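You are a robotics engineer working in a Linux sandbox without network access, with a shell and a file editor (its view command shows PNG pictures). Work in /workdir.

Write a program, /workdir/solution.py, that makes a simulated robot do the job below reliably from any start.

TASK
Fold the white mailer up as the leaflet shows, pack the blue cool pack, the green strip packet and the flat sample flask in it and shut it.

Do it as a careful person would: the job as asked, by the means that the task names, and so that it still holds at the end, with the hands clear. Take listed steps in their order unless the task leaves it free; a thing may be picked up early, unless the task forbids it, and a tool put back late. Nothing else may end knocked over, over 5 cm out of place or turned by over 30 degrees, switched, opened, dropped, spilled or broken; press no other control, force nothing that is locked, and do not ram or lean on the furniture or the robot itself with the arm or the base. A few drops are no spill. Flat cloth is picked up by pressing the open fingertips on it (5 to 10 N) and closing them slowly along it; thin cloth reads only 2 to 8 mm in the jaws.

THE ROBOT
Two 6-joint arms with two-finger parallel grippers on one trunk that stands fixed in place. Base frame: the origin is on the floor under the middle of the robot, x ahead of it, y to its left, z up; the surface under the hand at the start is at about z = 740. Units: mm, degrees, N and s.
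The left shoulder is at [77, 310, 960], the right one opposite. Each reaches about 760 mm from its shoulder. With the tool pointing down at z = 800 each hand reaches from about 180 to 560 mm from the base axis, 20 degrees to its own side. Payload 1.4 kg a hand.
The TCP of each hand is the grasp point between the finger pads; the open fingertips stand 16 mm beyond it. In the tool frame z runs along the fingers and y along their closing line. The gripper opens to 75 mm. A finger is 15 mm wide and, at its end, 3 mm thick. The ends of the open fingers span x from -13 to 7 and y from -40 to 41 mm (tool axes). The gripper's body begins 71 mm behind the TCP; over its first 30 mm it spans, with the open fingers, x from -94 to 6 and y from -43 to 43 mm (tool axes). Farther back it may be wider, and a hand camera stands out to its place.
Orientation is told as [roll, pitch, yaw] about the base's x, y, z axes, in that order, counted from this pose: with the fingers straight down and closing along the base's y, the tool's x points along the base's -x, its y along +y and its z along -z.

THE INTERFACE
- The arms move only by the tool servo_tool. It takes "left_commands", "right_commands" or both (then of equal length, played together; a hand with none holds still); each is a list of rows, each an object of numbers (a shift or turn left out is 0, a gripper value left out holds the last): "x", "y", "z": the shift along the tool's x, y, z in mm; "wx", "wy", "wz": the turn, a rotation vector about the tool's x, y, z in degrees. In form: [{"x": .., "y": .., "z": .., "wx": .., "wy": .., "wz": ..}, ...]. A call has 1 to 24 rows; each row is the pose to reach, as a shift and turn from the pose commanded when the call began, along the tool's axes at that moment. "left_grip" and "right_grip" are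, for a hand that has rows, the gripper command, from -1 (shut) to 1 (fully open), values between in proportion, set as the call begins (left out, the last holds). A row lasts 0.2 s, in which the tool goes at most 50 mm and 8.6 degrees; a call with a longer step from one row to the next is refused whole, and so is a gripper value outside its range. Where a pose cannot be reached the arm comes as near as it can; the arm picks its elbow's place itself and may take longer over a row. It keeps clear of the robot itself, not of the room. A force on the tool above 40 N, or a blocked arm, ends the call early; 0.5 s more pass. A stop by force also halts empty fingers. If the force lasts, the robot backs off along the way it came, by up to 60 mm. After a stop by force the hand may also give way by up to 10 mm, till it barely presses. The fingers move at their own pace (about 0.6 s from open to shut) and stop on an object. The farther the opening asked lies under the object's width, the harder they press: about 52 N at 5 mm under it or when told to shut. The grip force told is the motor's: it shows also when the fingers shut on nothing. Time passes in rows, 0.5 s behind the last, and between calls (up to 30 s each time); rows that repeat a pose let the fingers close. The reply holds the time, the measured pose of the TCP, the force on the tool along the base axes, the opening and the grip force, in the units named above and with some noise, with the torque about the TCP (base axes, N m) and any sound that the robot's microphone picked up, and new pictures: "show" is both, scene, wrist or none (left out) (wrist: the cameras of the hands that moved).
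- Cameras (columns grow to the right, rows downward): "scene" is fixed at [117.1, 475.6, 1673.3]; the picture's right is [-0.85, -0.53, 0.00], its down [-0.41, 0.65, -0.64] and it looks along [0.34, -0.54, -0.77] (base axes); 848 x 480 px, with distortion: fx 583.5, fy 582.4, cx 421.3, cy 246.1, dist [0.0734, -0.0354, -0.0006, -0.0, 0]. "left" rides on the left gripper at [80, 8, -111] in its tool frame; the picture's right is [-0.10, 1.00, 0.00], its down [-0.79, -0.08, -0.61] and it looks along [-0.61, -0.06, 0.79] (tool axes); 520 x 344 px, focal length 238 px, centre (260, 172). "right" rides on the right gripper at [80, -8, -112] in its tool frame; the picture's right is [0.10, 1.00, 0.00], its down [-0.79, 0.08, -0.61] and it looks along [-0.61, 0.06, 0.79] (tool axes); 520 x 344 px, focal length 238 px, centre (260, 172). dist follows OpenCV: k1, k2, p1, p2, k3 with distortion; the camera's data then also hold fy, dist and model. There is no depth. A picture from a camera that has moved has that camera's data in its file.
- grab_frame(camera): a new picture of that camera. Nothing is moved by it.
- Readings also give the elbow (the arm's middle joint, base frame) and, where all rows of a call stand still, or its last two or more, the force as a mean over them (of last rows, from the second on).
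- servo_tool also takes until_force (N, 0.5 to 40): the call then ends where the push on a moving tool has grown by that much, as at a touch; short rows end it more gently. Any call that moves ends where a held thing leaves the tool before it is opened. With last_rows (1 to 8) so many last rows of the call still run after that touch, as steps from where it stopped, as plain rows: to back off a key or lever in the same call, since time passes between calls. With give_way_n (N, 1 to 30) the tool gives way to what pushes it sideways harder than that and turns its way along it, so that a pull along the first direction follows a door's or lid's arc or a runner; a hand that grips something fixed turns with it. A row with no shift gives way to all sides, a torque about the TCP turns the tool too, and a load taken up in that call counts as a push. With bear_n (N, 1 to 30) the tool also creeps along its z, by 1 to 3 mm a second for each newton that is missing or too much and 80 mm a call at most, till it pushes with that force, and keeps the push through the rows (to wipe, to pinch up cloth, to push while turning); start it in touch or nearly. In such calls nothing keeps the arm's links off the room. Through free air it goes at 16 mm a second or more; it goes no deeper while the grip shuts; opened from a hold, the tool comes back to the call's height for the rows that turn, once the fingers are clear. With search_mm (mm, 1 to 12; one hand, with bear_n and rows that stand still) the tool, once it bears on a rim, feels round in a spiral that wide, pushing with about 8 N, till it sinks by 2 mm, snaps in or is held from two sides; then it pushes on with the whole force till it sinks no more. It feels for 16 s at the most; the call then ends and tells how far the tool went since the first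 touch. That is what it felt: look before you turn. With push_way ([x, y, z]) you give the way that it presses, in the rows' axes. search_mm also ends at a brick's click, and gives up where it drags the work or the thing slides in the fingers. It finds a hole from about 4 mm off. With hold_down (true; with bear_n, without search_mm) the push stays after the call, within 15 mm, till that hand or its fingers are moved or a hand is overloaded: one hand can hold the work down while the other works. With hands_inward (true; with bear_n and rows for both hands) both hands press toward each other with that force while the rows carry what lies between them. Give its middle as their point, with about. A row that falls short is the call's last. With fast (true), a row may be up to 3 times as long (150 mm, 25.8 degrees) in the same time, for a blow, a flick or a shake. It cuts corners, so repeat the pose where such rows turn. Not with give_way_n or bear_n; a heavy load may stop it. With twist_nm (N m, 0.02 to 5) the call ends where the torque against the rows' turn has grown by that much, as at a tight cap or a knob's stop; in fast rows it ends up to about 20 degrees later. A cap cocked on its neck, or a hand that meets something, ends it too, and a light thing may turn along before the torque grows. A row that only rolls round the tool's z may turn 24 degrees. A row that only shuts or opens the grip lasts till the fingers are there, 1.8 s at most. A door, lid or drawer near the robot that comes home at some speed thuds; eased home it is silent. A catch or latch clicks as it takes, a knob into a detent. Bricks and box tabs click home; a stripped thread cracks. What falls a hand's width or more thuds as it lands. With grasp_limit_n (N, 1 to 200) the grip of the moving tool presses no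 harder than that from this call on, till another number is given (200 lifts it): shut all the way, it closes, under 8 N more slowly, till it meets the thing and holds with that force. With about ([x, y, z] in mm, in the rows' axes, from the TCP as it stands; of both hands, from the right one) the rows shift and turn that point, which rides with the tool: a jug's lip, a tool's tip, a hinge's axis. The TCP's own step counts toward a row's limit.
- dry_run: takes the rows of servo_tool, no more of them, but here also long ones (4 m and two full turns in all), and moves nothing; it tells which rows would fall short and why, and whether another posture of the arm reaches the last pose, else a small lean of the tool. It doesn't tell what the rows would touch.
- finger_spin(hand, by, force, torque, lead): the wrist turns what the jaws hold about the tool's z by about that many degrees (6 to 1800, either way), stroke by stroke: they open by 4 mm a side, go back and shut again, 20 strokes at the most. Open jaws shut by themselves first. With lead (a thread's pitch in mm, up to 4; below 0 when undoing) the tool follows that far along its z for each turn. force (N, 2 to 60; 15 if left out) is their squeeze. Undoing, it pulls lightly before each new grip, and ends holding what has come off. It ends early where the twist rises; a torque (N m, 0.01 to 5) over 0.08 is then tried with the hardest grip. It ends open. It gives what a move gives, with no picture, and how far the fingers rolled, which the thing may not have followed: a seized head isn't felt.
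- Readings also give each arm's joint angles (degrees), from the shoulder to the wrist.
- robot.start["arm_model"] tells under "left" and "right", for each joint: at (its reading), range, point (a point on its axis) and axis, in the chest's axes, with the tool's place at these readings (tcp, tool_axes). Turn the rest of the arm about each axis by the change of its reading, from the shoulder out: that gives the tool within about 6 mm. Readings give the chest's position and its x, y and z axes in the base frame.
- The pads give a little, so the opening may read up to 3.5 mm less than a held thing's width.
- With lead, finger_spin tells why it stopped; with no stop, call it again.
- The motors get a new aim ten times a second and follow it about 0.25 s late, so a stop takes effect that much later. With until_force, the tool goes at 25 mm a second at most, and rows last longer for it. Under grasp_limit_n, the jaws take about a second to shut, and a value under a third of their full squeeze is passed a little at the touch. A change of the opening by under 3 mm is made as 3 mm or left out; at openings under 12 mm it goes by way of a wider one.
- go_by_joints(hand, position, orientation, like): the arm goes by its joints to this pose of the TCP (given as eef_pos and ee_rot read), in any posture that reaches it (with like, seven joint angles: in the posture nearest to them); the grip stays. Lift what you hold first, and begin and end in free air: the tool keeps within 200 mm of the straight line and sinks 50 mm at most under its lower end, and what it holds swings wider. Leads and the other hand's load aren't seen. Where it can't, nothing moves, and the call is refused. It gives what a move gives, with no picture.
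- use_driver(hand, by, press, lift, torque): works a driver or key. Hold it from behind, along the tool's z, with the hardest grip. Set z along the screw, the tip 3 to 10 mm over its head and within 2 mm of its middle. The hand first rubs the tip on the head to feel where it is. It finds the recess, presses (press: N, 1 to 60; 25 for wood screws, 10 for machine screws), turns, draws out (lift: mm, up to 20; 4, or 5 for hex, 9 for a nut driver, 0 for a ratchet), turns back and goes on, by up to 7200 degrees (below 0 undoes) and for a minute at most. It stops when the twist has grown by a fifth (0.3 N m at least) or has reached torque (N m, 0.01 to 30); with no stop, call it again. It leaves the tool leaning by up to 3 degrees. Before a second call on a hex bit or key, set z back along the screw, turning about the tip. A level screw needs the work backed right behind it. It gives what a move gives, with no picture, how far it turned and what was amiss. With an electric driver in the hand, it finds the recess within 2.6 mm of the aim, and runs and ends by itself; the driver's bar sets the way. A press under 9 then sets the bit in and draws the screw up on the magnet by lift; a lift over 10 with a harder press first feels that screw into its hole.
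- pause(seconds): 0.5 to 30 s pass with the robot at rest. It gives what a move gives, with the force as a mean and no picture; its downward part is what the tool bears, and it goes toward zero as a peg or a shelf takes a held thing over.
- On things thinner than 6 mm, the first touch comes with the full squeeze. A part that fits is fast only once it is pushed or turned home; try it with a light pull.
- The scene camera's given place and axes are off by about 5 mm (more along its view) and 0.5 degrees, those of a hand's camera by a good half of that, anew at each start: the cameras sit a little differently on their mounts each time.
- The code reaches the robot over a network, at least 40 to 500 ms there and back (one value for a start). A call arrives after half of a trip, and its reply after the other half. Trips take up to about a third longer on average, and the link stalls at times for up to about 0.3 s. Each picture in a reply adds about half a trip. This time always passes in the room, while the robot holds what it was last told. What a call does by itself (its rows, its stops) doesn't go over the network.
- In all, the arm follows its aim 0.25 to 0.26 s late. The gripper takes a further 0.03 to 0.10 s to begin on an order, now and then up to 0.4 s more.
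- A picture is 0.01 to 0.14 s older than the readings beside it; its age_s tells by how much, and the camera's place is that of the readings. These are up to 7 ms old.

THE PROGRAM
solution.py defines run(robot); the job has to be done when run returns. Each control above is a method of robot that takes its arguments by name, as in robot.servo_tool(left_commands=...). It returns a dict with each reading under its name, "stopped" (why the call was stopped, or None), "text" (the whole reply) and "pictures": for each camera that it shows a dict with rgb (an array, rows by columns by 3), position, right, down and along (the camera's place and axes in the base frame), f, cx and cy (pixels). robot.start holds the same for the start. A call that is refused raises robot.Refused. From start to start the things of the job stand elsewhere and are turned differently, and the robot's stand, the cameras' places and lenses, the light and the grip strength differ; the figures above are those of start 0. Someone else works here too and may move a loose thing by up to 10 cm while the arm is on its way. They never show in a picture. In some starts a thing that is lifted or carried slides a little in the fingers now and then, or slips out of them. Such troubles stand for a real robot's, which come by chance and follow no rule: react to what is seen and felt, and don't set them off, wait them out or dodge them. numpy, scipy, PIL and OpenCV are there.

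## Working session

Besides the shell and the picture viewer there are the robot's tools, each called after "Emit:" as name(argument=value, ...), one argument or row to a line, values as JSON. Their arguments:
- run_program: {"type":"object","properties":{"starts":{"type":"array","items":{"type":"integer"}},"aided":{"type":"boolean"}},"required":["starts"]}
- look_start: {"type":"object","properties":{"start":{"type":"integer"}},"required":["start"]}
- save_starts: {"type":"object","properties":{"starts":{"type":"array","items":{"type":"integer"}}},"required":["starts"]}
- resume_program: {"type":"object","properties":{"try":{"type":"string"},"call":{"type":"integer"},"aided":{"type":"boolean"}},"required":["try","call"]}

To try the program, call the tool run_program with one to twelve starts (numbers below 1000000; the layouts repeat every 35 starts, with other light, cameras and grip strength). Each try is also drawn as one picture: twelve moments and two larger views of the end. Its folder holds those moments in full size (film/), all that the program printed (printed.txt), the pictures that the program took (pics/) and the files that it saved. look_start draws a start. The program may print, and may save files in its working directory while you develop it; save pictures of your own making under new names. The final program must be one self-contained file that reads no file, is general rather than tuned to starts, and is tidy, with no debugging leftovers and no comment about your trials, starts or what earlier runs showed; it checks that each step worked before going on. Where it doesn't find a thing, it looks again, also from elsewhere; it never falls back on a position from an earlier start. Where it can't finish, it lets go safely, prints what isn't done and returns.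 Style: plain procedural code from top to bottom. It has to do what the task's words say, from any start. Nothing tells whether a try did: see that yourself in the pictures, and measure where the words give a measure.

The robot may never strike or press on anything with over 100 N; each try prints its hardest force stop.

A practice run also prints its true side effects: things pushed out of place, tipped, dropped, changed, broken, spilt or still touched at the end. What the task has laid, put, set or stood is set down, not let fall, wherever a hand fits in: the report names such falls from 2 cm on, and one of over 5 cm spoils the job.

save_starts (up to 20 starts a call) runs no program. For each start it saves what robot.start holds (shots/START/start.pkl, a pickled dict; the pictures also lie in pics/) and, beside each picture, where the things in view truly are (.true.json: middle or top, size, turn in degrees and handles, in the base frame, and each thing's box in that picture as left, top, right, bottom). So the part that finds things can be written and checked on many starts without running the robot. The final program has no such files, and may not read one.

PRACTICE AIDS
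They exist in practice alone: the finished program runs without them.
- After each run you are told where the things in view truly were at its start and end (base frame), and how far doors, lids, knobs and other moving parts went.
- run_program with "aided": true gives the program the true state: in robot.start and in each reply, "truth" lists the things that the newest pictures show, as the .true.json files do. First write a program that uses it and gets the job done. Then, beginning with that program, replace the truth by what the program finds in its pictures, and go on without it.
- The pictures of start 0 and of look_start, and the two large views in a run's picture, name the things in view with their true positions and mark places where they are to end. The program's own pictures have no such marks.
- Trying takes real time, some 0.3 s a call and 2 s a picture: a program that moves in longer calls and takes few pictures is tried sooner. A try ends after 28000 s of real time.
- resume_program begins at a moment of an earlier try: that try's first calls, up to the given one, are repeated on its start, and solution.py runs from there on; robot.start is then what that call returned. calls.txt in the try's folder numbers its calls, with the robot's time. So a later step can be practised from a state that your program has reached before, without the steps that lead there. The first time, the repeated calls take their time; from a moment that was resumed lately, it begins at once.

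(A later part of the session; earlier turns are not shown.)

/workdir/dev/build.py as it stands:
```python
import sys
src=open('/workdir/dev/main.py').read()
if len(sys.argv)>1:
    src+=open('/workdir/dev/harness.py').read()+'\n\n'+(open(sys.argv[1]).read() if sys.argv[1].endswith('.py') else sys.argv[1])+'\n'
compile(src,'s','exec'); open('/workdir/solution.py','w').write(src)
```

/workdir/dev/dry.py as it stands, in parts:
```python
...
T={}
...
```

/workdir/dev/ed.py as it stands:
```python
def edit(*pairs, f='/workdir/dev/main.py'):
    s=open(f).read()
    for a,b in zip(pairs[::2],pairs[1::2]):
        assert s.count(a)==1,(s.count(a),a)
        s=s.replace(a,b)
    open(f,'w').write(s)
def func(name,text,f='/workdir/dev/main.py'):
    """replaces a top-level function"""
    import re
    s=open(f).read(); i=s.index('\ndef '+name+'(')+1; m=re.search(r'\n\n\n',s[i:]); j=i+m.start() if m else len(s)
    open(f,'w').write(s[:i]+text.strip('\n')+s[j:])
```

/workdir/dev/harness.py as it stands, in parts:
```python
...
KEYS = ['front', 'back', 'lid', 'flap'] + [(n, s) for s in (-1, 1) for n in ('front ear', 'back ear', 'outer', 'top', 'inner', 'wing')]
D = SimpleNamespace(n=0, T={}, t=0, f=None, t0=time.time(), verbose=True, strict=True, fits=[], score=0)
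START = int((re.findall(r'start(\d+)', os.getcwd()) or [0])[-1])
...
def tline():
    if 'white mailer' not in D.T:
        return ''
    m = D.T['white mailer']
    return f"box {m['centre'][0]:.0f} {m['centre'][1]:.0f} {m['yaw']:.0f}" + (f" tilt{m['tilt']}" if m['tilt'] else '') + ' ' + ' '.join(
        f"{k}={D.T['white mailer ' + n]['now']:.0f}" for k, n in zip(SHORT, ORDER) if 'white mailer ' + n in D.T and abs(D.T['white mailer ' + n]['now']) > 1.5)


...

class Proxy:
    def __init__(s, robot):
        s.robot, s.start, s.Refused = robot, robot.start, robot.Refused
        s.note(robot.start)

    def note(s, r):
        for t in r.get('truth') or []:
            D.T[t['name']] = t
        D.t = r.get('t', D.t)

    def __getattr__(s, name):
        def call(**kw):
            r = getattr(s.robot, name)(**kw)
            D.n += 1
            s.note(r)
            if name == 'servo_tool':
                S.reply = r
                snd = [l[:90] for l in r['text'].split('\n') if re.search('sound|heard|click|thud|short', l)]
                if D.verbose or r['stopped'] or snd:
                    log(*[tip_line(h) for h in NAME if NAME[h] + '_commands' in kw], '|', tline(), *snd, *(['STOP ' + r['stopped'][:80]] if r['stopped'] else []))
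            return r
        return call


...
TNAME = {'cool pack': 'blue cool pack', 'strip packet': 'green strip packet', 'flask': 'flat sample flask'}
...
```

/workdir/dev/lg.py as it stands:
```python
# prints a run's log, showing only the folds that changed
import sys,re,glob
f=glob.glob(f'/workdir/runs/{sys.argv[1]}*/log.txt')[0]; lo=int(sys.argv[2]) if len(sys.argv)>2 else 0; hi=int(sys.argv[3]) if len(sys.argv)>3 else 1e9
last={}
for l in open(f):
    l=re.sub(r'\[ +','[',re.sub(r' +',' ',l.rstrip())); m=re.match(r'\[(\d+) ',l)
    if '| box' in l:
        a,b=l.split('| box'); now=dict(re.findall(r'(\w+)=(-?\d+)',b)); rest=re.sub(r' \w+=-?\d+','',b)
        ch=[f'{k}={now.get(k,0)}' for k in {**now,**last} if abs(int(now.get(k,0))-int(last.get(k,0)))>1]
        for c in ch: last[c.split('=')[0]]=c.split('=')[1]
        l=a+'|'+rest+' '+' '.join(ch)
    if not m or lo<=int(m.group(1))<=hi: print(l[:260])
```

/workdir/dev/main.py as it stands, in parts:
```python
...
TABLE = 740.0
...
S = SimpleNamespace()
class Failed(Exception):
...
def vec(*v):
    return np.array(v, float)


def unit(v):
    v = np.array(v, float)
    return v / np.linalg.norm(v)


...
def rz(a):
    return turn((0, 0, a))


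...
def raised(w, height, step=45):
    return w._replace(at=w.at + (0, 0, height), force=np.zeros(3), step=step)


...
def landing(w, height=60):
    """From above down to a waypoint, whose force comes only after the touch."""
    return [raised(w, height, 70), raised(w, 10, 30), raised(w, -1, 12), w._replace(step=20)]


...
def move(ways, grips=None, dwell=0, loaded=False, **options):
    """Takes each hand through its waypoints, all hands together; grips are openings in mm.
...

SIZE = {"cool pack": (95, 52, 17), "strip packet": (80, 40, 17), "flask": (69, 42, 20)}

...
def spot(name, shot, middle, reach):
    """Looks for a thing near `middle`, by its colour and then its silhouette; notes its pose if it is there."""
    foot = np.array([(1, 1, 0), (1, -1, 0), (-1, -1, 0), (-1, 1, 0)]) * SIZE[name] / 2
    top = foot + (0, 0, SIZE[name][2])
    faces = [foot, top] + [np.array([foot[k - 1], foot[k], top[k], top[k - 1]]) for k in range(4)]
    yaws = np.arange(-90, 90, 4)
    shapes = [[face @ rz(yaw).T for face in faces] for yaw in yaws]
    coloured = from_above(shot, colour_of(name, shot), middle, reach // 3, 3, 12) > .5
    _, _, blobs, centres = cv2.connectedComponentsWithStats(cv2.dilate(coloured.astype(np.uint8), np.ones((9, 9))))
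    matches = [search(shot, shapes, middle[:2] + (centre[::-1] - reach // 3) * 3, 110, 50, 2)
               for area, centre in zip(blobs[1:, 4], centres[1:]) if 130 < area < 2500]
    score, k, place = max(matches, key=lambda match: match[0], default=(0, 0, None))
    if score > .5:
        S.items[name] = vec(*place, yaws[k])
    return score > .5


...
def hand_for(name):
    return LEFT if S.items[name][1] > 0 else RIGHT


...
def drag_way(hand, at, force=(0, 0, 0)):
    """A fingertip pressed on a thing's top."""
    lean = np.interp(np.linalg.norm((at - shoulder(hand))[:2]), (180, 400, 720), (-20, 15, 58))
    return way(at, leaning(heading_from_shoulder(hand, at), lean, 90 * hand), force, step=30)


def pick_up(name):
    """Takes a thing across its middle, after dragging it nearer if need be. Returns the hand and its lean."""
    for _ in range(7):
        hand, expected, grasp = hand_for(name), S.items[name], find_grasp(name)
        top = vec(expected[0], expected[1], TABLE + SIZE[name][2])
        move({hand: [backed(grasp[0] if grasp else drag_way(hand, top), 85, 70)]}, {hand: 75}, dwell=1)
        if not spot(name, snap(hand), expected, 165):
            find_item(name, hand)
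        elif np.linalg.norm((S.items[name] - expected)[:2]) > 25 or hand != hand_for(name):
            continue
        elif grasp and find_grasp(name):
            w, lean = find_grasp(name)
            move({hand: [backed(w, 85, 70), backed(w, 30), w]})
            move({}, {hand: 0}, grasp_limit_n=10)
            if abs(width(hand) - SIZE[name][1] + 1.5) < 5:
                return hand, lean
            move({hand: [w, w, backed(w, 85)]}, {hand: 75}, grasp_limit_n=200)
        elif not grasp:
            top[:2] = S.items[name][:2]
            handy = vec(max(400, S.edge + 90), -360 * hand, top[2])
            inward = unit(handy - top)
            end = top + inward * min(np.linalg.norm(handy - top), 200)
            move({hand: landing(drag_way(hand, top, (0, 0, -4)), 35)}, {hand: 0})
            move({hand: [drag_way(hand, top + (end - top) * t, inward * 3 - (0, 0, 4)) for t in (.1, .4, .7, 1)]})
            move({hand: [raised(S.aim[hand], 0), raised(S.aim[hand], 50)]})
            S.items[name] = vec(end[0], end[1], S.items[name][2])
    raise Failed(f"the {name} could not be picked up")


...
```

```bash
cd /workdir/dev && python - <<'E'
from ed import *
edit("""    if score > .5:
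        S.items[name] = vec(*place, yaws[k])
    return score > .5""","""    if score > .6:
        S.items[name] = vec(*place, yaws[k])
    return score > .6""",'"flask": (69, 42, 20)','"flask": (70, 42, 20)')
s=open('main.py').read()
i=s.index("            top[:2] = S.items[name][:2]\n"); j=s.index('    raise Failed(f"the {name} could not be picked up")')
s=s[:i]+"            drag_nearer(name)\n"+s[j:]
s=s.replace('''def pick_up(name):''','''def drag_nearer(name):
    """Pulls a thing toward a handy place, by a fingertip on the trailing part of its top."""
    hand, (x, y, yaw) = hand_for(name), S.items[name]
    ahead = vec(max(400, S.edge + 90) - x, -360 * hand - y, 0)
    inward, stroke = unit(ahead), ahead * min(1, 120 / np.linalg.norm(ahead))
    extent = (vec(*SIZE[name][:2]) / 2 / (np.abs(inward @ rz(yaw))[:2] + .01)).min()
    top = vec(x, y, TABLE + SIZE[name][2]) - inward * min(extent - 7, 18)
    move({hand: landing(drag_way(hand, top, (0, 0, -7)), 35)}, {hand: 0})
    move({hand: [drag_way(hand, top + stroke * t, inward * 3 - (0, 0, 7)) for t in (.1, .4, .7, 1)]})
    move({hand: [raised(S.aim[hand], 0), raised(S.aim[hand], 50)]})
    S.items[name] = S.items[name] + stroke


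def pick_up(name):''')
open('main.py','w').write(s)
edit("'|', tline(), *snd,","'|', tline(), *snd, *items_moved(),",
"class Proxy:",'''def items_moved():
    out = []
    for n in TNAME.values():
        if n in D.T:
            now = vec(*D.T[n]['centre'], D.T[n]['yaw'], D.T[n]['tilt'])
            if np.abs(now - D.seen.setdefault(n, now)).max() > 2:
                out.append(f"{n.split()[-1]}@{now.astype(int)}")
                D.seen[n] = now
    return out


class Proxy:''',"fits=[], score=0)","fits=[], score=0, seen={})",f='harness.py')
E
python build.py "LAST=99" && for a in "7 295 790" "19 340 850" "1 260 730"; do echo "== $a"; python dry.py $a; done
```

```text
== 7 295 790
7 sim time 534 calls 370 
== 19 340 850
19 sim time 536 calls 372 
== 1 260 730
1 sim time 531 calls 371 
```

Emit:
run_program(
  starts=[27,3,19,7,0],
  aided=true,
)

```text
start 27: the program ran to its end; ended at 466 s after 378 calls; force stops 2, the hardest at 40 N; side effects: none; picture: runs/054_start27/film.png
truly, at the start (base frame, mm): white mailer middle [361.0, 37.0, 741.0], turned -91.0 degrees; blue cool pack middle [421.0, 439.0, 748.0], turned 39.0 degrees; white mailer inside top [365.0, 37.0, 743.0], turned -91.0 degrees; green strip packet middle [592.0, 240.0, 748.0], turned -155.0 degrees; flat sample flask middle [461.0, -242.0, 750.0], turned 96.0 degrees; white mailer left inner wall middle [364.0, 236.0, 741.0], turned to 0.0 degrees (shut 90.0, open 0.0); white mailer right outer wall middle [359.0, -93.0, 741.0], turned to -0.0 degrees (shut 90.0, open 0.0); white mailer right front ear middle [275.0, -80.0, 741.0], turned to -0.0 degrees (shut 90.0, open 0.0); white mailer right wall top middle [359.0, -128.0, 741.0], turned to 0.0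 degrees (shut 90.0, open 0.0); white mailer left wall top middle [363.0, 202.0, 741.0], turned to 0.0 degrees (shut 90.0, open 0.0); white mailer right inner wall middle [358.0, -162.0, 741.0], turned to 0.0 degrees (shut 90.0, open 0.0); white mailer left outer wall middle [363.0, 167.0, 741.0], turned to -0.0 degrees (shut 90.0, open 0.0); white mailer right back ear middle [443.0, -83.0, 741.0], turned to 0.0 degrees (shut 90.0, open 0.0); white mailer front wall middle [276.0, 38.0, 741.0], turned to 0.0 degrees (shut 90.0, open 0.0); white mailer left front ear middle [278.0, 157.0, 741.0], turned to -0.0 degrees (shut 90.0, open 0.0); white mailer left back ear middle [447.0, 155.0, 741.0], turned to 0.0 degrees (shut 90.0, open 0.0)
truly, at the end (base frame, mm): white mailer middle [301.0, -6.0, 742.0], turned -102.0 degrees; blue cool pack middle [440.0, 398.0, 748.0], turned -2.0 degrees; white mailer inside top [305.0, -7.0, 743.0], turned -102.0 degrees; green strip packet middle [556.0, 398.0, 748.0], turned 180.0 degrees; flat sample flask middle [401.0, -422.0, 750.0], turned 179.0 degrees; white mailer tuck flap middle [472.0, -42.0, 877.0], turned to 0.3 degrees (shut 90.0, open 0.0); white mailer right lid wing middle [414.0, -143.0, 806.0], turned to -1.3 degrees (shut 90.0, open 0.0); white mailer left inner wall middle [329.0, 127.0, 826.0], turned to 30.0 degrees (shut 90.0, open 0.0); white mailer left lid wing middle [459.0, 73.0, 806.0], turned to -1.2 degrees (shut 90.0, open 0.0); white mailer lid middle [436.0, -35.0, 806.0], turned to 46.4 degrees (shut 90.0, open 0.0); white mailer left wall top middle [330.0, 131.0, 793.0], turned to 20.7 degrees (shut 90.0, open 0.0); white mailer right back ear middle [357.0, -111.0, 773.0], turned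 to 99.0 degrees (shut 90.0, open 0.0); white mailer left back ear middle [394.0, 67.0, 773.0], turned to 99.0 degrees (shut 90.0, open 0.0); white mailer left outer wall middle [325.0, 110.0, 765.0], turned to 49.2 degrees (shut 90.0, open 0.0); white mailer left front ear middle [280.0, 99.0, 778.0], turned to 81.6 degrees (shut 90.0, open 0.0); white mailer back wall middle [383.0, -24.0, 750.0], turned to 16.5 degrees (shut 90.0, open 0.0)
truly, parts that move: white mailer left inner wall turns from 90 (shut) to 0 (open) degrees: 0 at the start, 0 to 119.1 on the way, 30 at the end; white mailer right outer wall turns from 90 (shut) to 0 (open) degrees: -0 at the start, -0 to 13 on the way, 4.4 at the end; white mailer right front ear turns from 90 (shut) to 0 (open) degrees: -0 at the start, -20.3 to 172 on the way, 88.2 at the end; white mailer right wall top turns from 90 (shut) to 0 (open) degrees: 0 at the start, -0.1 to 1 on the way, 1 at the end; white mailer left wall top turns from 90 (shut) to 0 (open) degrees: 0 at the start, -0.1 to 75.5 on the way, 20.7 at the end; white mailer right inner wall turns from 90 (shut) to 0 (open) degrees: 0 at the start, 0 to 1.1 on the way, 1.1 at the end; white mailer left outer wall turns from 90 (shut) to 0 (open) degrees: -0 at the start, -0 to 95.7 on the way, 49.2 at the end; white mailer right back ear turns from 90 (shut) to 0 (open) degrees: 0 at the start, -1.2 to 172 on the way, 99 at the end
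Could not raise the front wall: stopped in row 3 (right hand): the force on the tool passed its limit at 40 N (the readings are from after the stop); the commanded pose is now the measured one
Could not raise the front wall: stopped in row 4 (right hand): the force on the tool passed its limit at 40 N (the readings are from after the stop); the commanded pose is now the measured one
Could not fold the left front ear: the ear was not between the jaws
Could not roll the left side wall: the side wall's tabs did not click home
Could not roll the left side wall: the side wall's tabs did not click home
Could not roll the left side wall: the jaws missed the card

start 3: the program ran to its end; ended at 67 s after 71 calls; force stops 0; side effects: none; picture: runs/054_start3/film.png
truly, at the start (base frame, mm): white mailer middle [294.0, 7.0, 741.0], turned -129.0 degrees; blue cool pack middle [237.0, 263.0, 748.0], turned 132.0 degrees; white mailer inside top [297.0, 4.0, 743.0], turned -129.0 degrees; green strip packet middle [366.0, 312.0, 748.0], turned 23.0 degrees; flat sample flask middle [329.0, -313.0, 750.0], turned -64.0 degrees; white mailer right outer wall middle [212.0, -94.0, 741.0], turned to -0.0 degrees (shut 90.0, open 0.0); white mailer right back ear middle [284.0, -138.0, 741.0], turned to 0.0 degrees (shut 90.0, open 0.0); white mailer left front ear middle [303.0, 152.0, 741.0], turned to -0.0 degrees (shut 90.0, open 0.0); white mailer right wall top middle [190.0, -121.0, 741.0], turned to 0.0 degrees (shut 90.0, open 0.0); white mailer back wall middle [360.0, -47.0, 741.0], turned to -0.0 degrees (shut 90.0, open 0.0); white mailer right inner wall middle [168.0, -148.0, 741.0], turned to 0.0 degrees (shut 90.0, open 0.0);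 white mailer front wall middle [227.0, 61.0, 741.0], turned to 0.0 degrees (shut 90.0, open 0.0); white mailer left outer wall middle [376.0, 108.0, 741.0], turned to -0.0 degrees (shut 90.0, open 0.0); white mailer left wall top middle [398.0, 135.0, 741.0], turned to 0.0 degrees (shut 90.0, open 0.0); white mailer right lid wing middle [356.0, -186.0, 741.0], turned to 0.0 degrees (shut 90.0, open 0.0); white mailer left inner wall middle [419.0, 161.0, 741.0], turned to 0.0 degrees (shut 90.0, open 0.0)
truly, at the end (base frame, mm): white mailer middle [294.0, 7.0, 741.0], turned -129.0 degrees; blue cool pack middle [237.0, 263.0, 748.0], turned 132.0 degrees; white mailer inside top [297.0, 4.0, 743.0], turned -129.0 degrees; green strip packet middle [366.0, 312.0, 748.0], turned 23.0 degrees; flat sample flask middle [329.0, -313.0, 750.0], turned -64.0 degrees; white mailer left front ear middle [303.0, 152.0, 741.0], turned to -0.0 degrees (shut 90.0, open 0.0); white mailer left outer wall middle [376.0, 108.0, 741.0], turned to -0.0 degrees (shut 90.0, open 0.0); white mailer left wall top middle [398.0, 135.0, 741.0], turned to 0.0 degrees (shut 90.0, open 0.0); white mailer right lid wing middle [356.0, -186.0, 741.0], turned to 0.0 degrees (shut 90.0, open 0.0); white mailer left inner wall middle [419.0, 161.0, 741.0], turned to 0.0 degrees (shut 90.0, open 0.0); white mailer right back ear middle [284.0, -138.0, 741.0], turned to 0.0 degrees (shut 90.0, open 0.0); white mailer lid middle [425.0, -100.0, 741.0], turned to -0.0 degrees (shut 90.0, open 0.0); white mailer back wall middle [360.0, -47.0, 741.0], turned to -0.0 degrees (shut 90.0, open 0.0); white mailer left back ear middle [434.0, 46.0, 741.0], turned to 0.0 degrees (shut 90.0, open 0.0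); white mailer tuck flap middle [487.0, -151.0, 741.0], turned to -0.0 degrees (shut 90.0, open 0.0); white mailer front wall middle [227.0, 61.0, 741.0], turned to 0.0 degrees (shut 90.0, open 0.0)
truly, parts that move: white mailer right outer wall turns from 90 (shut) to 0 (open) degrees: -0 at the start, -0 to -0 on the way, -0 at the end; white mailer right back ear turns from 90 (shut) to 0 (open) degrees: 0 at the start, 0 to 0 on the way, 0 at the end; white mailer left front ear turns from 90 (shut) to 0 (open) degrees: -0 at the start, -0 to -0 on the way, -0 at the end; white mailer right wall top turns from 90 (shut) to 0 (open) degrees: 0 at the start, 0 to 0 on the way, 0 at the end; white mailer back wall turns from 90 (shut) to 0 (open) degrees: -0 at the start, -0 to -0 on the way, -0 at the end; white mailer right inner wall turns from 90 (shut) to 0 (open) degrees: 0 at the start, 0 to 0 on the way, 0 at the end; white mailer front wall turns from 90 (shut) to 0 (open) degrees: 0 at the start, 0 to 0 on the way, 0 at the end; white mailer left outer wall turns from 90 (shut) to 0 (open) degrees: -0 at the start, -0 to -0 on the way, -0 at the end
Could not lay the cool pack aside: out of reach
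Could not lay the cool pack aside: out of reach
Could not lay the cool pack aside: out of reach

start 19: the program ran to its end; ended at 133 s after 102 calls; force stops 0; side effects: none; picture: runs/054_start19/film.png
truly, at the start (base frame, mm): white mailer middle [521.0, 0.0, 741.0], turned 52.0 degrees; blue cool pack middle [504.0, 442.0, 748.0], turned -2.0 degrees; white mailer inside top [518.0, 2.0, 743.0], turned 52.0 degrees; green strip packet middle [706.0, 363.0, 748.0], turned -98.0 degrees; flat sample flask middle [468.0, -361.0, 750.0], turned -88.0 degrees; white mailer tuck flap middle [325.0, 154.0, 741.0], turned to -0.0 degrees (shut 90.0, open 0.0); white mailer lid middle [388.0, 104.0, 741.0], turned to -0.0 degrees (shut 90.0, open 0.0); white mailer left lid wing middle [319.0, 18.0, 741.0], turned to 0.0 degrees (shut 90.0, open 0.0); white mailer right lid wing middle [456.0, 191.0, 741.0], turned to 0.0 degrees (shut 90.0, open 0.0); white mailer left back ear middle [381.0, -42.0, 741.0], turned to 0.0 degrees (shut 90.0, open 0.0); white mailer left inner wall middle [398.0, -157.0, 741.0], turned to 0.0 degrees (shut 90.0, open 0.0); white mailer back wall middle [454.0, 53.0, 741.0], turned to -0.0 degrees (shut 90.0, open 0.0); white mailer left wall top middle [419.0, -130.0, 741.0], turned to 0.0 degrees (shut 90.0, open 0.0); white mailer left outer wall middle [441.0, -103.0, 741.0], turned to -0.0 degrees (shut 90.0, open 0.0); white mailer right back ear middle [528.0, 145.0, 741.0], turned to 0.0 degrees (shut 90.0, open 0.0); white mailer left front ear middle [514.0, -146.0, 741.0], turned to -0.0 degrees (shut 90.0, open 0.0)
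truly, at the end (base frame, mm): 
truly, parts that move: white mailer tuck flap turns from 90 (shut) to 0 (open) degrees: -0 at the start, -0 to -0 on the way, -0 at the end; white mailer lid turns from 90 (shut) to 0 (open) degrees: -0 at the start, -0 to -0 on the way, -0 at the end; white mailer left lid wing turns from 90 (shut) to 0 (open) degrees: 0 at the start, 0 to 0 on the way, 0 at the end; white mailer right lid wing turns from 90 (shut) to 0 (open) degrees: 0 at the start, 0 to 0 on the way, 0 at the end; white mailer left back ear turns from 90 (shut) to 0 (open) degrees: 0 at the start, 0 to 0 on the way, 0 at the end; white mailer left inner wall turns from 90 (shut) to 0 (open) degrees: 0 at the start, 0 to 0 on the way, 0 at the end; white mailer back wall turns from 90 (shut) to 0 (open) degrees: -0 at the start, -0 to -0 on the way, -0 at the end; white mailer left wall top turns from 90 (shut) to 0 (open) degrees: 0 at the start, 0 to 0 on the way, 0 at the end
Could not slide the blank into place: the mailer was not seen
Could not slide the blank into place: the mailer was not seen
Could not slide the blank into place: the mailer was not seen

start 7: the program ran to its end; ended at 143 s after 102 calls; force stops 0; side effects: none; picture: runs/054_start7/film.png
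truly, at the start (base frame, mm): white mailer middle [515.0, -50.0, 741.0], turned 97.0 degrees; blue cool pack middle [448.0, 238.0, 748.0], turned 82.0 degrees; white mailer inside top [511.0, -51.0, 743.0], turned 97.0 degrees; green strip packet middle [761.0, 259.0, 748.0], turned -21.0 degrees; flat sample flask middle [605.0, -370.0, 750.0], turned -60.0 degrees; white mailer left lid wing middle [361.0, -181.0, 741.0], turned to 0.0 degrees (shut 90.0, open 0.0); white mailer tuck flap middle [268.0, -82.0, 741.0], turned to -0.0 degrees (shut 90.0, open 0.0); white mailer lid middle [347.0, -72.0, 741.0], turned to -0.0 degrees (shut 90.0, open 0.0); white mailer left back ear middle [447.0, -179.0, 741.0], turned to 0.0 degrees (shut 90.0, open 0.0); white mailer back wall middle [430.0, -61.0, 741.0], turned to -0.0 degrees (shut 90.0, open 0.0); white mailer right lid wing middle [333.0, 38.0, 741.0], turned to 0.0 degrees (shut 90.0, open 0.0); white mailer right back ear middle [417.0, 57.0, 741.0], turned to 0.0 degrees (shut 90.0, open 0.0); white mailer left outer wall middle [532.0, -179.0, 741.0], turned to -0.0 degrees (shut 90.0, open 0.0); white mailer left wall top middle [536.0, -214.0, 741.0], turned to 0.0 degrees (shut 90.0, open 0.0); white mailer left inner wall middle [541.0, -248.0, 741.0], turned to 0.0 degrees (shut 90.0, open 0.0); white mailer right outer wall middle [499.0, 79.0, 741.0], turned to -0.0 degrees (shut 90.0, open 0.0)
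truly, at the end (base frame, mm): white mailer middle [370.0, 4.0, 742.0], turned 37.0 degrees; blue cool pack middle [428.0, 412.0, 748.0], turned 0.0 degrees; white mailer inside top [368.0, 7.0, 743.0], turned 37.0 degrees; green strip packet middle [547.0, 413.0, 748.0], turned 2.0 degrees; flat sample flask middle [436.0, -409.0, 750.0], turned -1.0 degrees; white mailer right back ear middle [414.0, 143.0, 742.0], turned to 0.0 degrees (shut 90.0, open 0.0); white mailer left front ear middle [326.0, -135.0, 742.0], turned to 0.1 degrees (shut 90.0, open 0.0); white mailer right lid wing middle [356.0, 206.0, 742.0], turned to 0.2 degrees (shut 90.0, open 0.0); white mailer front wall middle [421.0, -64.0, 742.0], turned to 0.1 degrees (shut 90.0, open 0.0); white mailer back wall middle [318.0, 72.0, 742.0], turned to 0.1 degrees (shut 90.0, open 0.0); white mailer right outer wall middle [474.0, 82.0, 742.0], turned to -0.0 degrees (shut 90.0, open 0.0); white mailer lid middle [268.0, 139.0, 742.0], turned to -0.2 degrees (shut 90.0, open 0.0); white mailer right wall top middle [502.0, 103.0, 742.0], turned to -0.0 degrees (shut 90.0, open 0.0); white mailer left outer wall middle [266.0, -75.0, 742.0], turned to -0.0 degrees (shut 90.0, open 0.0); white mailer right inner wall middle [529.0, 124.0, 742.0], turned to 0.0 degrees (shut 90.0, open 0.0); white mailer left wall top middle [239.0, -96.0, 742.0], turned to -0.0 degrees (shut 90.0, open 0.0)
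truly, parts that move: white mailer left lid wing turns from 90 (shut) to 0 (open) degrees: 0 at the start, 0 to 0 on the way, 0 at the end; white mailer tuck flap turns from 90 (shut) to 0 (open) degrees: -0 at the start, -0 to -0 on the way, -0 at the end; white mailer lid turns from 90 (shut) to 0 (open) degrees: -0 at the start, -0.2 to -0 on the way, -0.2 at the end; white mailer left back ear turns from 90 (shut) to 0 (open) degrees: 0 at the start, 0 to 0.1 on the way, 0.1 at the end; white mailer back wall turns from 90 (shut) to 0 (open) degrees: -0 at the start, -0 to 0.1 on the way, 0.1 at the end; white mailer right lid wing turns from 90 (shut) to 0 (open) degrees: 0 at the start, 0 to 0.2 on the way, 0.2 at the end; white mailer right back ear turns from 90 (shut) to 0 (open) degrees: 0 at the start, 0 to 0 on the way, 0 at the end; white mailer left outer wall turns from 90 (shut) to 0 (open) degrees: -0 at the start, -0 to -0 on the way, -0 at the end
Could not slide the blank into place: the mailer was not seen
Could not slide the blank into place: the mailer was not seen
Could not slide the blank into place: the mailer was not seen

start 0: the program ran to its end; ended at 693 s after 494 calls; force stops 1, the hardest at 40 N; side effects: none; picture: runs/054_start0/film.png
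truly, at the start (base frame, mm): white mailer middle [420.0, -94.0, 741.0], turned -112.0 degrees; blue cool pack middle [429.0, 237.0, 748.0], turned 178.0 degrees; white mailer inside top [424.0, -95.0, 743.0], turned -112.0 degrees; green strip packet middle [625.0, 145.0, 748.0], turned 70.0 degrees; flat sample flask middle [694.0, -312.0, 750.0], turned -169.0 degrees; white mailer right front ear middle [298.0, -172.0, 741.0], turned to -0.0 degrees (shut 90.0, open 0.0); white mailer front wall middle [341.0, -62.0, 741.0], turned to 0.0 degrees (shut 90.0, open 0.0); white mailer right outer wall middle [371.0, -214.0, 741.0], turned to -0.0 degrees (shut 90.0, open 0.0); white mailer right wall top middle [358.0, -247.0, 741.0], turned to 0.0 degrees (shut 90.0, open 0.0); white mailer right inner wall middle [346.0, -278.0, 741.0], turned to 0.0 degrees (shut 90.0, open 0.0); white mailer right back ear middle [454.0, -235.0, 741.0], turned to 0.0 degrees (shut 90.0, open 0.0); white mailer back wall middle [500.0, -126.0, 741.0], turned to -0.0 degrees (shut 90.0, open 0.0); white mailer left front ear middle [387.0, 48.0, 741.0], turned to -0.0 degrees (shut 90.0, open 0.0); white mailer left outer wall middle [469.0, 27.0, 741.0], turned to -0.0 degrees (shut 90.0, open 0.0); white mailer left wall top middle [482.0, 59.0, 741.0], turned to 0.0 degrees (shut 90.0, open 0.0); white mailer right lid wing middle [536.0, -260.0, 741.0], turned to 0.0 degrees (shut 90.0, open 0.0)
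truly, at the end (base frame, mm): white mailer middle [364.0, 50.0, 741.0], turned -79.0 degrees; blue cool pack middle [374.0, 35.0, 751.0], turned 102.0 degrees; green strip packet middle [374.0, 41.0, 768.0], turned -77.0 degrees; flat sample flask middle [383.0, 26.0, 787.0], turned -75.0 degrees; white mailer tuck flap middle [352.0, 48.0, 899.0], turned to 74.9 degrees (shut 90.0, open 0.0); white mailer left lid wing middle [360.0, 137.0, 845.0], turned to 94.2 degrees (shut 90.0, open 0.0); white mailer lid middle [398.0, 57.0, 854.0], turned to 20.4 degrees (shut 90.0, open 0.0); white mailer left wall top middle [346.0, 144.0, 805.0], turned to 84.6 degrees (shut 90.0, open 0.0); white mailer right lid wing middle [393.0, -31.0, 845.0], turned to 95.0 degrees (shut 90.0, open 0.0); white mailer right wall top middle [382.0, -43.0, 805.0], turned to 83.9 degrees (shut 90.0, open 0.0); white mailer left inner wall middle [346.0, 140.0, 774.0], turned to 94.7 degrees (shut 90.0, open 0.0); white mailer left outer wall middle [345.0, 147.0, 773.0], turned to 89.6 degrees (shut 90.0, open 0.0); white mailer right outer wall middle [382.0, -46.0, 773.0], turned to 89.6 degrees (shut 90.0, open 0.0); white mailer back wall middle [416.0, 61.0, 773.0], turned to 90.5 degrees (shut 90.0, open 0.0); white mailer front wall middle [310.0, 40.0, 773.0], turned to 89.5 degrees (shut 90.0, open 0.0)
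truly, parts that move: white mailer right front ear turns from 90 (shut) to 0 (open) degrees: -0 at the start, -19.1 to 172 on the way, 89.5 at the end; white mailer front wall turns from 90 (shut) to 0 (open) degrees: 0 at the start, 0 to 144.8 on the way, 89.5 at the end; white mailer right outer wall turns from 90 (shut) to 0 (open) degrees: -0 at the start, -0 to 90.4 on the way, 89.6 at the end; white mailer right wall top turns from 90 (shut) to 0 (open) degrees: 0 at the start, 0 to 98.2 on the way, 83.9 at the end; white mailer right inner wall turns from 90 (shut) to 0 (open) degrees: 0 at the start, 0 to 111.9 on the way, 95.4 at the end; white mailer right back ear turns from 90 (shut) to 0 (open) degrees: 0 at the start, -1 to 171 on the way, 89.5 at the end; white mailer back wall turns from 90 (shut) to 0 (open) degrees: -0 at the start, -0.2 to 140.5 on the way, 90.5 at the end; white mailer left front ear turns from 90 (shut) to 0 (open) degrees: -0 at the start, -19.1 to 172 on the way, 89.5 at the end
Could not raise the front wall: stopped in row 1 (left hand): the force on the tool passed its limit at 40 N (the readings are from after the stop); the commanded pose is now the measured one
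Could not fold the left front ear: the ear was not between the jaws
Could not fold the left front ear: the jaws missed the card
Could not press the lid shut: the mailer was not seen
Could not press the lid shut: the mailer was not seen
Could not press the lid shut: the mailer was not seen
```

```bash
cd /workdir/dev && python lg.py 054_start3 24 36 | cut -c1-200; grep -n "out of reach" ../runs/054_start3/calls.txt | head -2 | cut -c1-400; echo; python lg.py 054_start19 24 95 | grep -v "^\[.*SPOT.*False" | cut -c1-190
```

```text
[25 25s] R aim[54 4 34] tip[53 4 36] f[0 0 -1] w75 | 294 7 -129 
[27 27s] R aim[55 31 32] tip[57 31 30] f[0 0 1] w75 | 294 7 -129 
[28 27s] FIT R 0.35 128 dbox [0 0 0] err [0 0 -1] dtcp [-4 -6 -1]
[28 27s] FIT R 0.55 154 dbox [0 0 0] err [-1 0 -1] dtcp [3 -1 0]
[28 27s] FIT R 0.45 135 dbox [0 0 0] err [-1 0 -1] dtcp [0 -1 0]
[28 27s] FIT R 0.32 86 dbox [-1 0 0] err [-1 -1 -2] dtcp [0 -1 0]
[28 27s] FIT R 0.19 60 dbox [0 0 0] err [-2 -1 -2] dtcp [0 -1 0]
[28 27s] FIT R 0.14 39 dbox [0 0 0] err [-2 -1 -2] dtcp [0 0 0]
[29 29s] L aim[-237 -206 190] tip[-237 -206 190] f[0 0 0] w75 R aim[249 211 190] tip[252 210 190] f[0 0 0] w75 | 294 7 -129 
[31 29s] STEP 0 find the mailer ok real 44s box 294 7 -129 edge 165 back [800 625 585 610 630 655 675 885 865]
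[32 31s] L aim[-240 -156 230] tip[-241 -156 229] f[0 0 1] w75 | 294 7 -129 
[33 31s] SPOT cool pack False 0.00 None true ([237.0, 263.0, 748.0], -48.0)
[34 32s] L aim[-236 -284 230] tip[-237 -285 230] f[0 0 0] w75 | 294 7 -129 
[35 32s] SPOT cool pack True 0.89 [228.8 268.4 -46. ] true ([237.0, 263.0, 748.0], -48.0)
[36 33s] L aim[-240 -156 230] tip[-240 -156 231] f[0 0 0] w75 | 294 7 -129 

[25 29s] R aim[-49 35 34] tip[-48 33 37] f[0 0 -1] w75 | 521 0 52 
[27 30s] R aim[-59 9 32] tip[-60 8 28] f[0 0 1] w75 | 521 0 52 
[28 30s] FIT R 0.43 109 dbox [0 0 0] err [-4 9 2] dtcp [-2 -1 3]
[28 30s] FIT R 0.43 118 dbox [1 1 0] err [-4 10 2] dtcp [0 -1 1]
[28 30s] FIT R 0.46 134 dbox [0 0 0] err [-4 10 2] dtcp [-1 -1 0]
[28 30s] FIT R 0.35 103 dbox [0 0 0] err [-4 10 2] dtcp [0 -1 0]
[28 30s] FIT R 0.24 85 dbox [1 2 0] err [-3 12 2] dtcp [1 0 0]
[28 30s] FIT R 0.24 62 dbox [0 0 0] err [-3 12 2] dtcp [0 0 0]
[29 33s] L aim[116 365 190] tip[118 369 190] f[0 -1 0] w75 R aim[-403 -9 190] tip[-402 -8 189] f[0 0 0] w75 | 521 0 52 
[31 33s] STEP 0 find the mailer ok real 49s box 521 0 52 edge 340 back [1140 1135 1125 855 860 860 860 865 870]
[32 35s] L aim[115 315 230] tip[116 315 230] f[0 0 0] w75 | 521 0 52 
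[33 35s] SPOT cool pack True 0.92 [487.9 456.9 2. ] true ([504.0, 442.0, 748.0], -2.0)
[34 36s] L aim[115 315 230] tip[116 315 230] f[0 0 0] w75 | 521 0 52 
[35 36s] SPOT strip packet True 0.67 [692.4 390.1 82. ] true ([706.0, 363.0, 748.0], 82.0)
[36 38s] R aim[-355 -24 230] tip[-353 -22 230] f[0 0 0] w75 | 521 0 52 
[37 38s] SPOT flask True 0.82 [469.8 -341.7 -82. ] true ([468.0, -361.0, 750.0], -88.0)
[37 38s] STEP 1 find the things to pack ok real 56s box 521 0 52
[38 40s] L aim[334 297 88] tip[336 299 87] f[0 0 0] w75 | 521 0 52 
[39 40s] SPOT cool pack True 0.95 [496.6 454. -2. ] true ([504.0, 442.0, 748.0], -2.0)
[40 42s] L aim[346 276 4] tip[343 278 4] f[0 0 0] w75 | 521 0 52 
[41 45s] L aim[346 276 4] tip[345 276 4] f[0 0 0] w52 | 521 0 52 pack@[504 439 749 -3 0] 
[42 47s] L aim[265 313 5] tip[265 313 5] f[0 0 0] w52 | 521 0 52 pack@[426 397 750 -2 0] 
[43 48s] L aim[265 313 5] tip[263 314 3] f[0 0 1] w61 | 521 0 52 
[44 50s] L aim[116 365 190] tip[117 366 191] f[0 0 0] w61 | 521 0 52 
[44 50s] STEP 2 lay the cool pack aside ok real 76s box 521 0 52
[45 52s] L aim[365 125 75] tip[366 125 80] f[1 -1 -1] w75 | 521 0 52 
[46 52s] SPOT strip packet True 0.93 [700.2 379.3 86. ] true ([706.0, 363.0, 748.0], 82.0)
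[47 54s] L aim[413 58 17] tip[411 60 15] f[1 -1 -7] w0 | 521 0 52 
[48 56s] L aim[336 150 17] tip[330 157 -1] f[-4 3 -3] w0 | 521 0 52 
[49 58s] L aim[336 150 67] tip[336 149 65] f[-1 1 1] w0 | 521 0 52 
[50 61s] L aim[291 137 78] tip[292 137 80] f[0 0 0] w75 | 521 0 52 
[51 61s] SPOT strip packet True 0.98 [645.3 386.7 -90. ] true ([707.0, 363.0, 748.0], 82.0)
[52 64s] L aim[339 156 81] tip[339 157 78] f[0 0 1] w75 | 521 0 52 
[53 64s] SPOT strip packet True 0.98 [644.3 384.3 -90. ] true ([707.0, 363.0, 748.0], 82.0)
[54 67s] L aim[384 106 17] tip[383 111 15] f[1 -1 -8] w0 | 521 0 52 packet@[652 370 748 -92 180] 
[55 69s] L aim[304 195 17] tip[305 195 14] f[-3 3 -6] w0 | 521 0 52 packet@[550 360 748 -93 180] 
[56 70s] L aim[304 195 67] tip[304 195 67] f[0 0 0] w0 | 521 0 52 
[57 72s] L aim[307 213 88] tip[307 215 89] f[0 0 0] w75 | 521 0 52 
[58 72s] SPOT strip packet True 0.96 [538.8 373.3 86. ] true ([549.0, 360.0, 748.0], 87.0)
[59 76s] L aim[305 195 4] tip[305 195 6] f[0 0 0] w75 | 521 0 52 
[60 79s] L aim[305 195 4] tip[305 197 2] f[0 0 1] w39 | 521 0 52 packet@[546 360 749 -95 180] 
[61 82s] L aim[335 215 5] tip[336 217 7] f[0 0 0] w39 | 521 0 52 packet@[549 399 753 179 179] 
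[62 83s] L aim[335 215 5] tip[335 218 4] f[0 0 0] w48 | 521 0 52 
[63 85s] L aim[116 365 190] tip[114 366 190] f[0 0 0] w48 | 521 0 52 
[63 85s] STEP 3 lay the strip packet aside ok real 133s box 521 0 52
[64 87s] R aim[-304 -157 88] tip[-304 -156 89] f[0 0 -1] w75 | 521 0 52 
[65 87s] SPOT flask True 0.85 [470.3 -343. -90. ] true ([468.0, -361.0, 750.0], -88.0)
[66 89s] R aim[-316 -169 4] tip[-317 -168 5] f[0 0 -1] w75 | 521 0 52 
[67 92s] R aim[-316 -169 4] tip[-318 -168 3] f[0 0 0] w42 | 521 0 52 
[68 95s] R aim[-400 -167 5] tip[-400 -166 5] f[0 0 0] w42 | 521 0 52 
[69 96s] R aim[-400 -167 5] tip[-401 -166 4] f[0 0 0] w51 | 521 0 52 
[70 98s] R aim[-403 -9 190] tip[-402 -9 190] f[0 0 0] w51 | 521 0 52 
[70 98s] STEP 4 lay the flask aside ok real 153s box 521 0 52
[71 100s] L aim[48 150 231] tip[48 151 231] f[0 0 0] w48 R aim[-182 -15 234] tip[-182 -14 234] f[0 0 0] w51 | 521 0 52 
[72 100s] FIT L 0.34 99 dbox [0 2 0] err [-3 14 2] dtcp [0 0 0]
[73 100s] FIT R 0.43 122 dbox [-1 0 0] err [-4 14 2] dtcp [0 0 0]
[74 104s] L aim[16 204 3] tip[15 206 1] f[0 0 -7] w0 R aim[-4 -88 3] tip[-6 -85 2] f[1 0 -9] w0 | 521 0 52 
[75 108s] L aim[134 13 3] tip[141 42 0] f[-3 -11 -11] w0 R aim[-150 83 3] tip[-152 95 2] f[-1 4 -8] w0 | 521 0 52 
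[76 109s] L aim[134 13 53] tip[133 14 50] f[0 0 0] w0 R aim[-150 83 53] tip[-148 86 53] f[0 0 0] w0 | 521 0 52 
[77 111s] L aim[-117 78 231] tip[-117 79 232] f[0 0 0] w0 R aim[86 -119 234] tip[86 -118 233] f[0 0 0] w0 | 521 0 52 
[78 111s] FAILED <run_path>.Failed: the mailer was not seen box 521 0 52
[80 113s] L aim[-117 78 231] tip[-117 78 232] f[0 0 0] w35 | 521 0 52 
[81 114s] L aim[-117 78 231] tip[-117 78 232] f[0 0 0] w35 | 521 0 52 
[82 115s] L aim[-117 78 231] tip[-117 78 232] f[0 0 0] w35 | 521 0 52 
[83 116s] R aim[86 -119 234] tip[86 -118 234] f[0 0 0] w35 | 521 0 52 
[84 117s] R aim[86 -119 234] tip[86 -118 234] f[0 0 0] w35 | 521 0 52 
[85 118s] R aim[86 -119 234] tip[86 -118 234] f[0 0 0] w35 | 521 0 52 
[86 118s] FAILED <run_path>.Failed: the mailer was not seen box 521 0 52
[88 120s] L aim[-117 78 231] tip[-116 78 232] f[0 0 0] w45 | 521 0 52 
[89 121s] L aim[-117 78 231] tip[-116 78 232] f[0 0 0] w45 | 521 0 52 
[90 122s] L aim[-117 78 231] tip[-116 78 232] f[0 0 0] w45 | 521 0 52 
[91 123s] R aim[86 -119 234] tip[86 -119 234] f[0 0 0] w45 | 521 0 52 
[92 124s] R aim[86 -119 234] tip[86 -119 234] f[0 0 0] w45 | 521 0 52 
[93 125s] R aim[86 -119 234] tip[86 -119 234] f[0 0 0] w45 | 521 0 52 
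[94 125s] FAILED <run_path>.Failed: the mailer was not seen box 521 0 52
```

```bash
cd /workdir/dev && python lg.py 054_start3 37 44 | cut -c1-260; sed -n 38,42p ../runs/054_start3/calls.txt | cut -c1-200; python lg.py 054_start7 38 80 | grep -v "^\[.*SPOT" | grep -E "@|FIT|FAIL|R aim.*L aim|L aim.*R aim" | cut -c1-190; python - <<'E'
import glob,cv2,numpy as np,os
def near(run,cam,k): return min(glob.glob(f'/workdir/runs/{run}/pics/*_{cam}.png'),key=lambda f:abs(int(os.path.basename(f)[:3])-k))
im=[]
for run in ('054_start19','054_start7'):
    sc=sorted(glob.glob(f'/workdir/runs/{run}/pics/*_scene.png'))[1]; k=int(os.path.basename(sc)[:3])
    im.append(np.hstack([cv2.resize(cv2.imread(sc),(608,344)),cv2.imread(near(run,'left',k))]))
cv2.imwrite('z.png',np.vstack(im))
E
```

```text
[37 33s] SPOT strip packet True 0.97 [367.6 315.5 22. ] true ([366.0, 312.0, 748.0], 23.0)
[38 35s] R aim[200 221 230] tip[200 221 230] f[0 0 0] w75 | 294 7 -129 
[39 35s] SPOT flask False 0.44 None true ([329.0, -313.0, 750.0], -64.0)
[40 36s] R aim[326 198 230] tip[328 195 230] f[0 0 0] w75 | 294 7 -129 
[41 36s] SPOT flask True 0.86 [310.9 -309.2 -66. ] true ([329.0, -313.0, 750.0], -64.0)
[41 36s] STEP 1 find the things to pack ok real 54s box 294 7 -129
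[42 38s] L aim[-172 -194 97] tip[-173 -194 96] f[0 0 0] w75 | 294 7 -129 
[43 38s] SPOT cool pack True 0.94 [232.5 266.6 -50. ] true ([237.0, 263.0, 748.0], -48.0)
[44 40s] L aim[-142 -221 17] tip[-142 -220 38] f[-1 -2 -21] w0 | 294 7 -129 left hand out of reach, approached as far as the arm can: row 2 (row 2: the arm would meet 
[44 40s] FAILED <run_path>.Failed: out of reach box 294 7 -129
38 34.6 s servo_tool
39 34.7 s grab_frame
40 36.1 s servo_tool
41 36.2 s grab_frame
42 38.5 s servo_tool
[41 52s] L aim[294 35 4] tip[296 37 2] f[0 0 0] w52 | 515 -50 97 pack@[445 239 749 82 0] 
[42 54s] L aim[469 30 5] tip[471 31 5] f[0 0 0] w52 | 515 -50 97 pack@[429 412 751 1 1] 
[43 55s] L aim[469 30 5] tip[471 32 5] f[0 0 0] w61 | 515 -50 97 pack@[428 412 748 0 0] 
[48 64s] L aim[317 -186 17] tip[319 -186 12] f[1 4 -5] w0 | 515 -50 97 packet@[684 283 748 -20 0] 
[49 66s] L aim[317 -186 67] tip[318 -187 64] f[0 1 1] w0 | 515 -50 97 packet@[681 284 748 -20 0] 
[55 76s] L aim[350 -112 17] tip[351 -112 12] f[1 4 -5] w0 | 515 -50 97 packet@[582 318 748 -20 0] 
[60 85s] L aim[357 -108 4] tip[356 -111 4] f[0 0 0] w39 | 515 -50 97 packet@[579 317 749 -20 0] 
[61 87s] L aim[453 -89 5] tip[457 -91 10] f[0 0 -1] w39 | 515 -50 97 packet@[547 413 755 2 0] 
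[62 88s] L aim[453 -89 5] tip[456 -89 7] f[0 0 -1] w48 | 515 -50 97 packet@[547 413 748 2 0] 
[67 98s] R aim[-320 -44 4] tip[-321 -48 8] f[0 0 0] w42 | 515 -50 97 flask@[608 -368 750 -59 0] 
[68 101s] R aim[-345 135 5] tip[-345 135 7] f[0 0 -1] w42 | 515 -50 97 flask@[436 -410 750 -1 1] 
[71 106s] L aim[201 65 230] tip[202 67 231] f[0 0 0] w48 R aim[-75 99 230] tip[-76 101 230] f[0 0 0] w51 | 515 -50 97 
[72 106s] FIT L 0.55 152 dbox [0 1 0] err [-5 0 0] dtcp [1 0 1]
[73 106s] FIT R 0.41 116 dbox [0 0 0] err [-5 0 0] dtcp [0 0 0]
[74 110s] L aim[128 176 3] tip[128 179 2] f[0 0 -8] w0 R aim[-92 -84 3] tip[-92 -83 3] f[0 0 -8] w0 | 515 -50 97 
[75 114s] L aim[213 -69 3] tip[245 2 -3] f[-10 -16 -17] w0 R aim[-5 193 3] tip[1 199 3] f[3 3 -8] w0 | 361 9 43 
[76 116s] L aim[213 -69 53] tip[216 -66 47] f[0 0 1] w0 R aim[-5 193 53] tip[-4 193 53] f[0 0 0] w0 | 370 4 37 
[77 118s] L aim[-37 139 230] tip[-37 138 228] f[0 0 1] w0 R aim[-23 -139 230] tip[-22 -141 228] f[0 0 1] w0 | 370 4 37 
[78 118s] FAILED <run_path>.Failed: the mailer was not seen box 370 4 37
```

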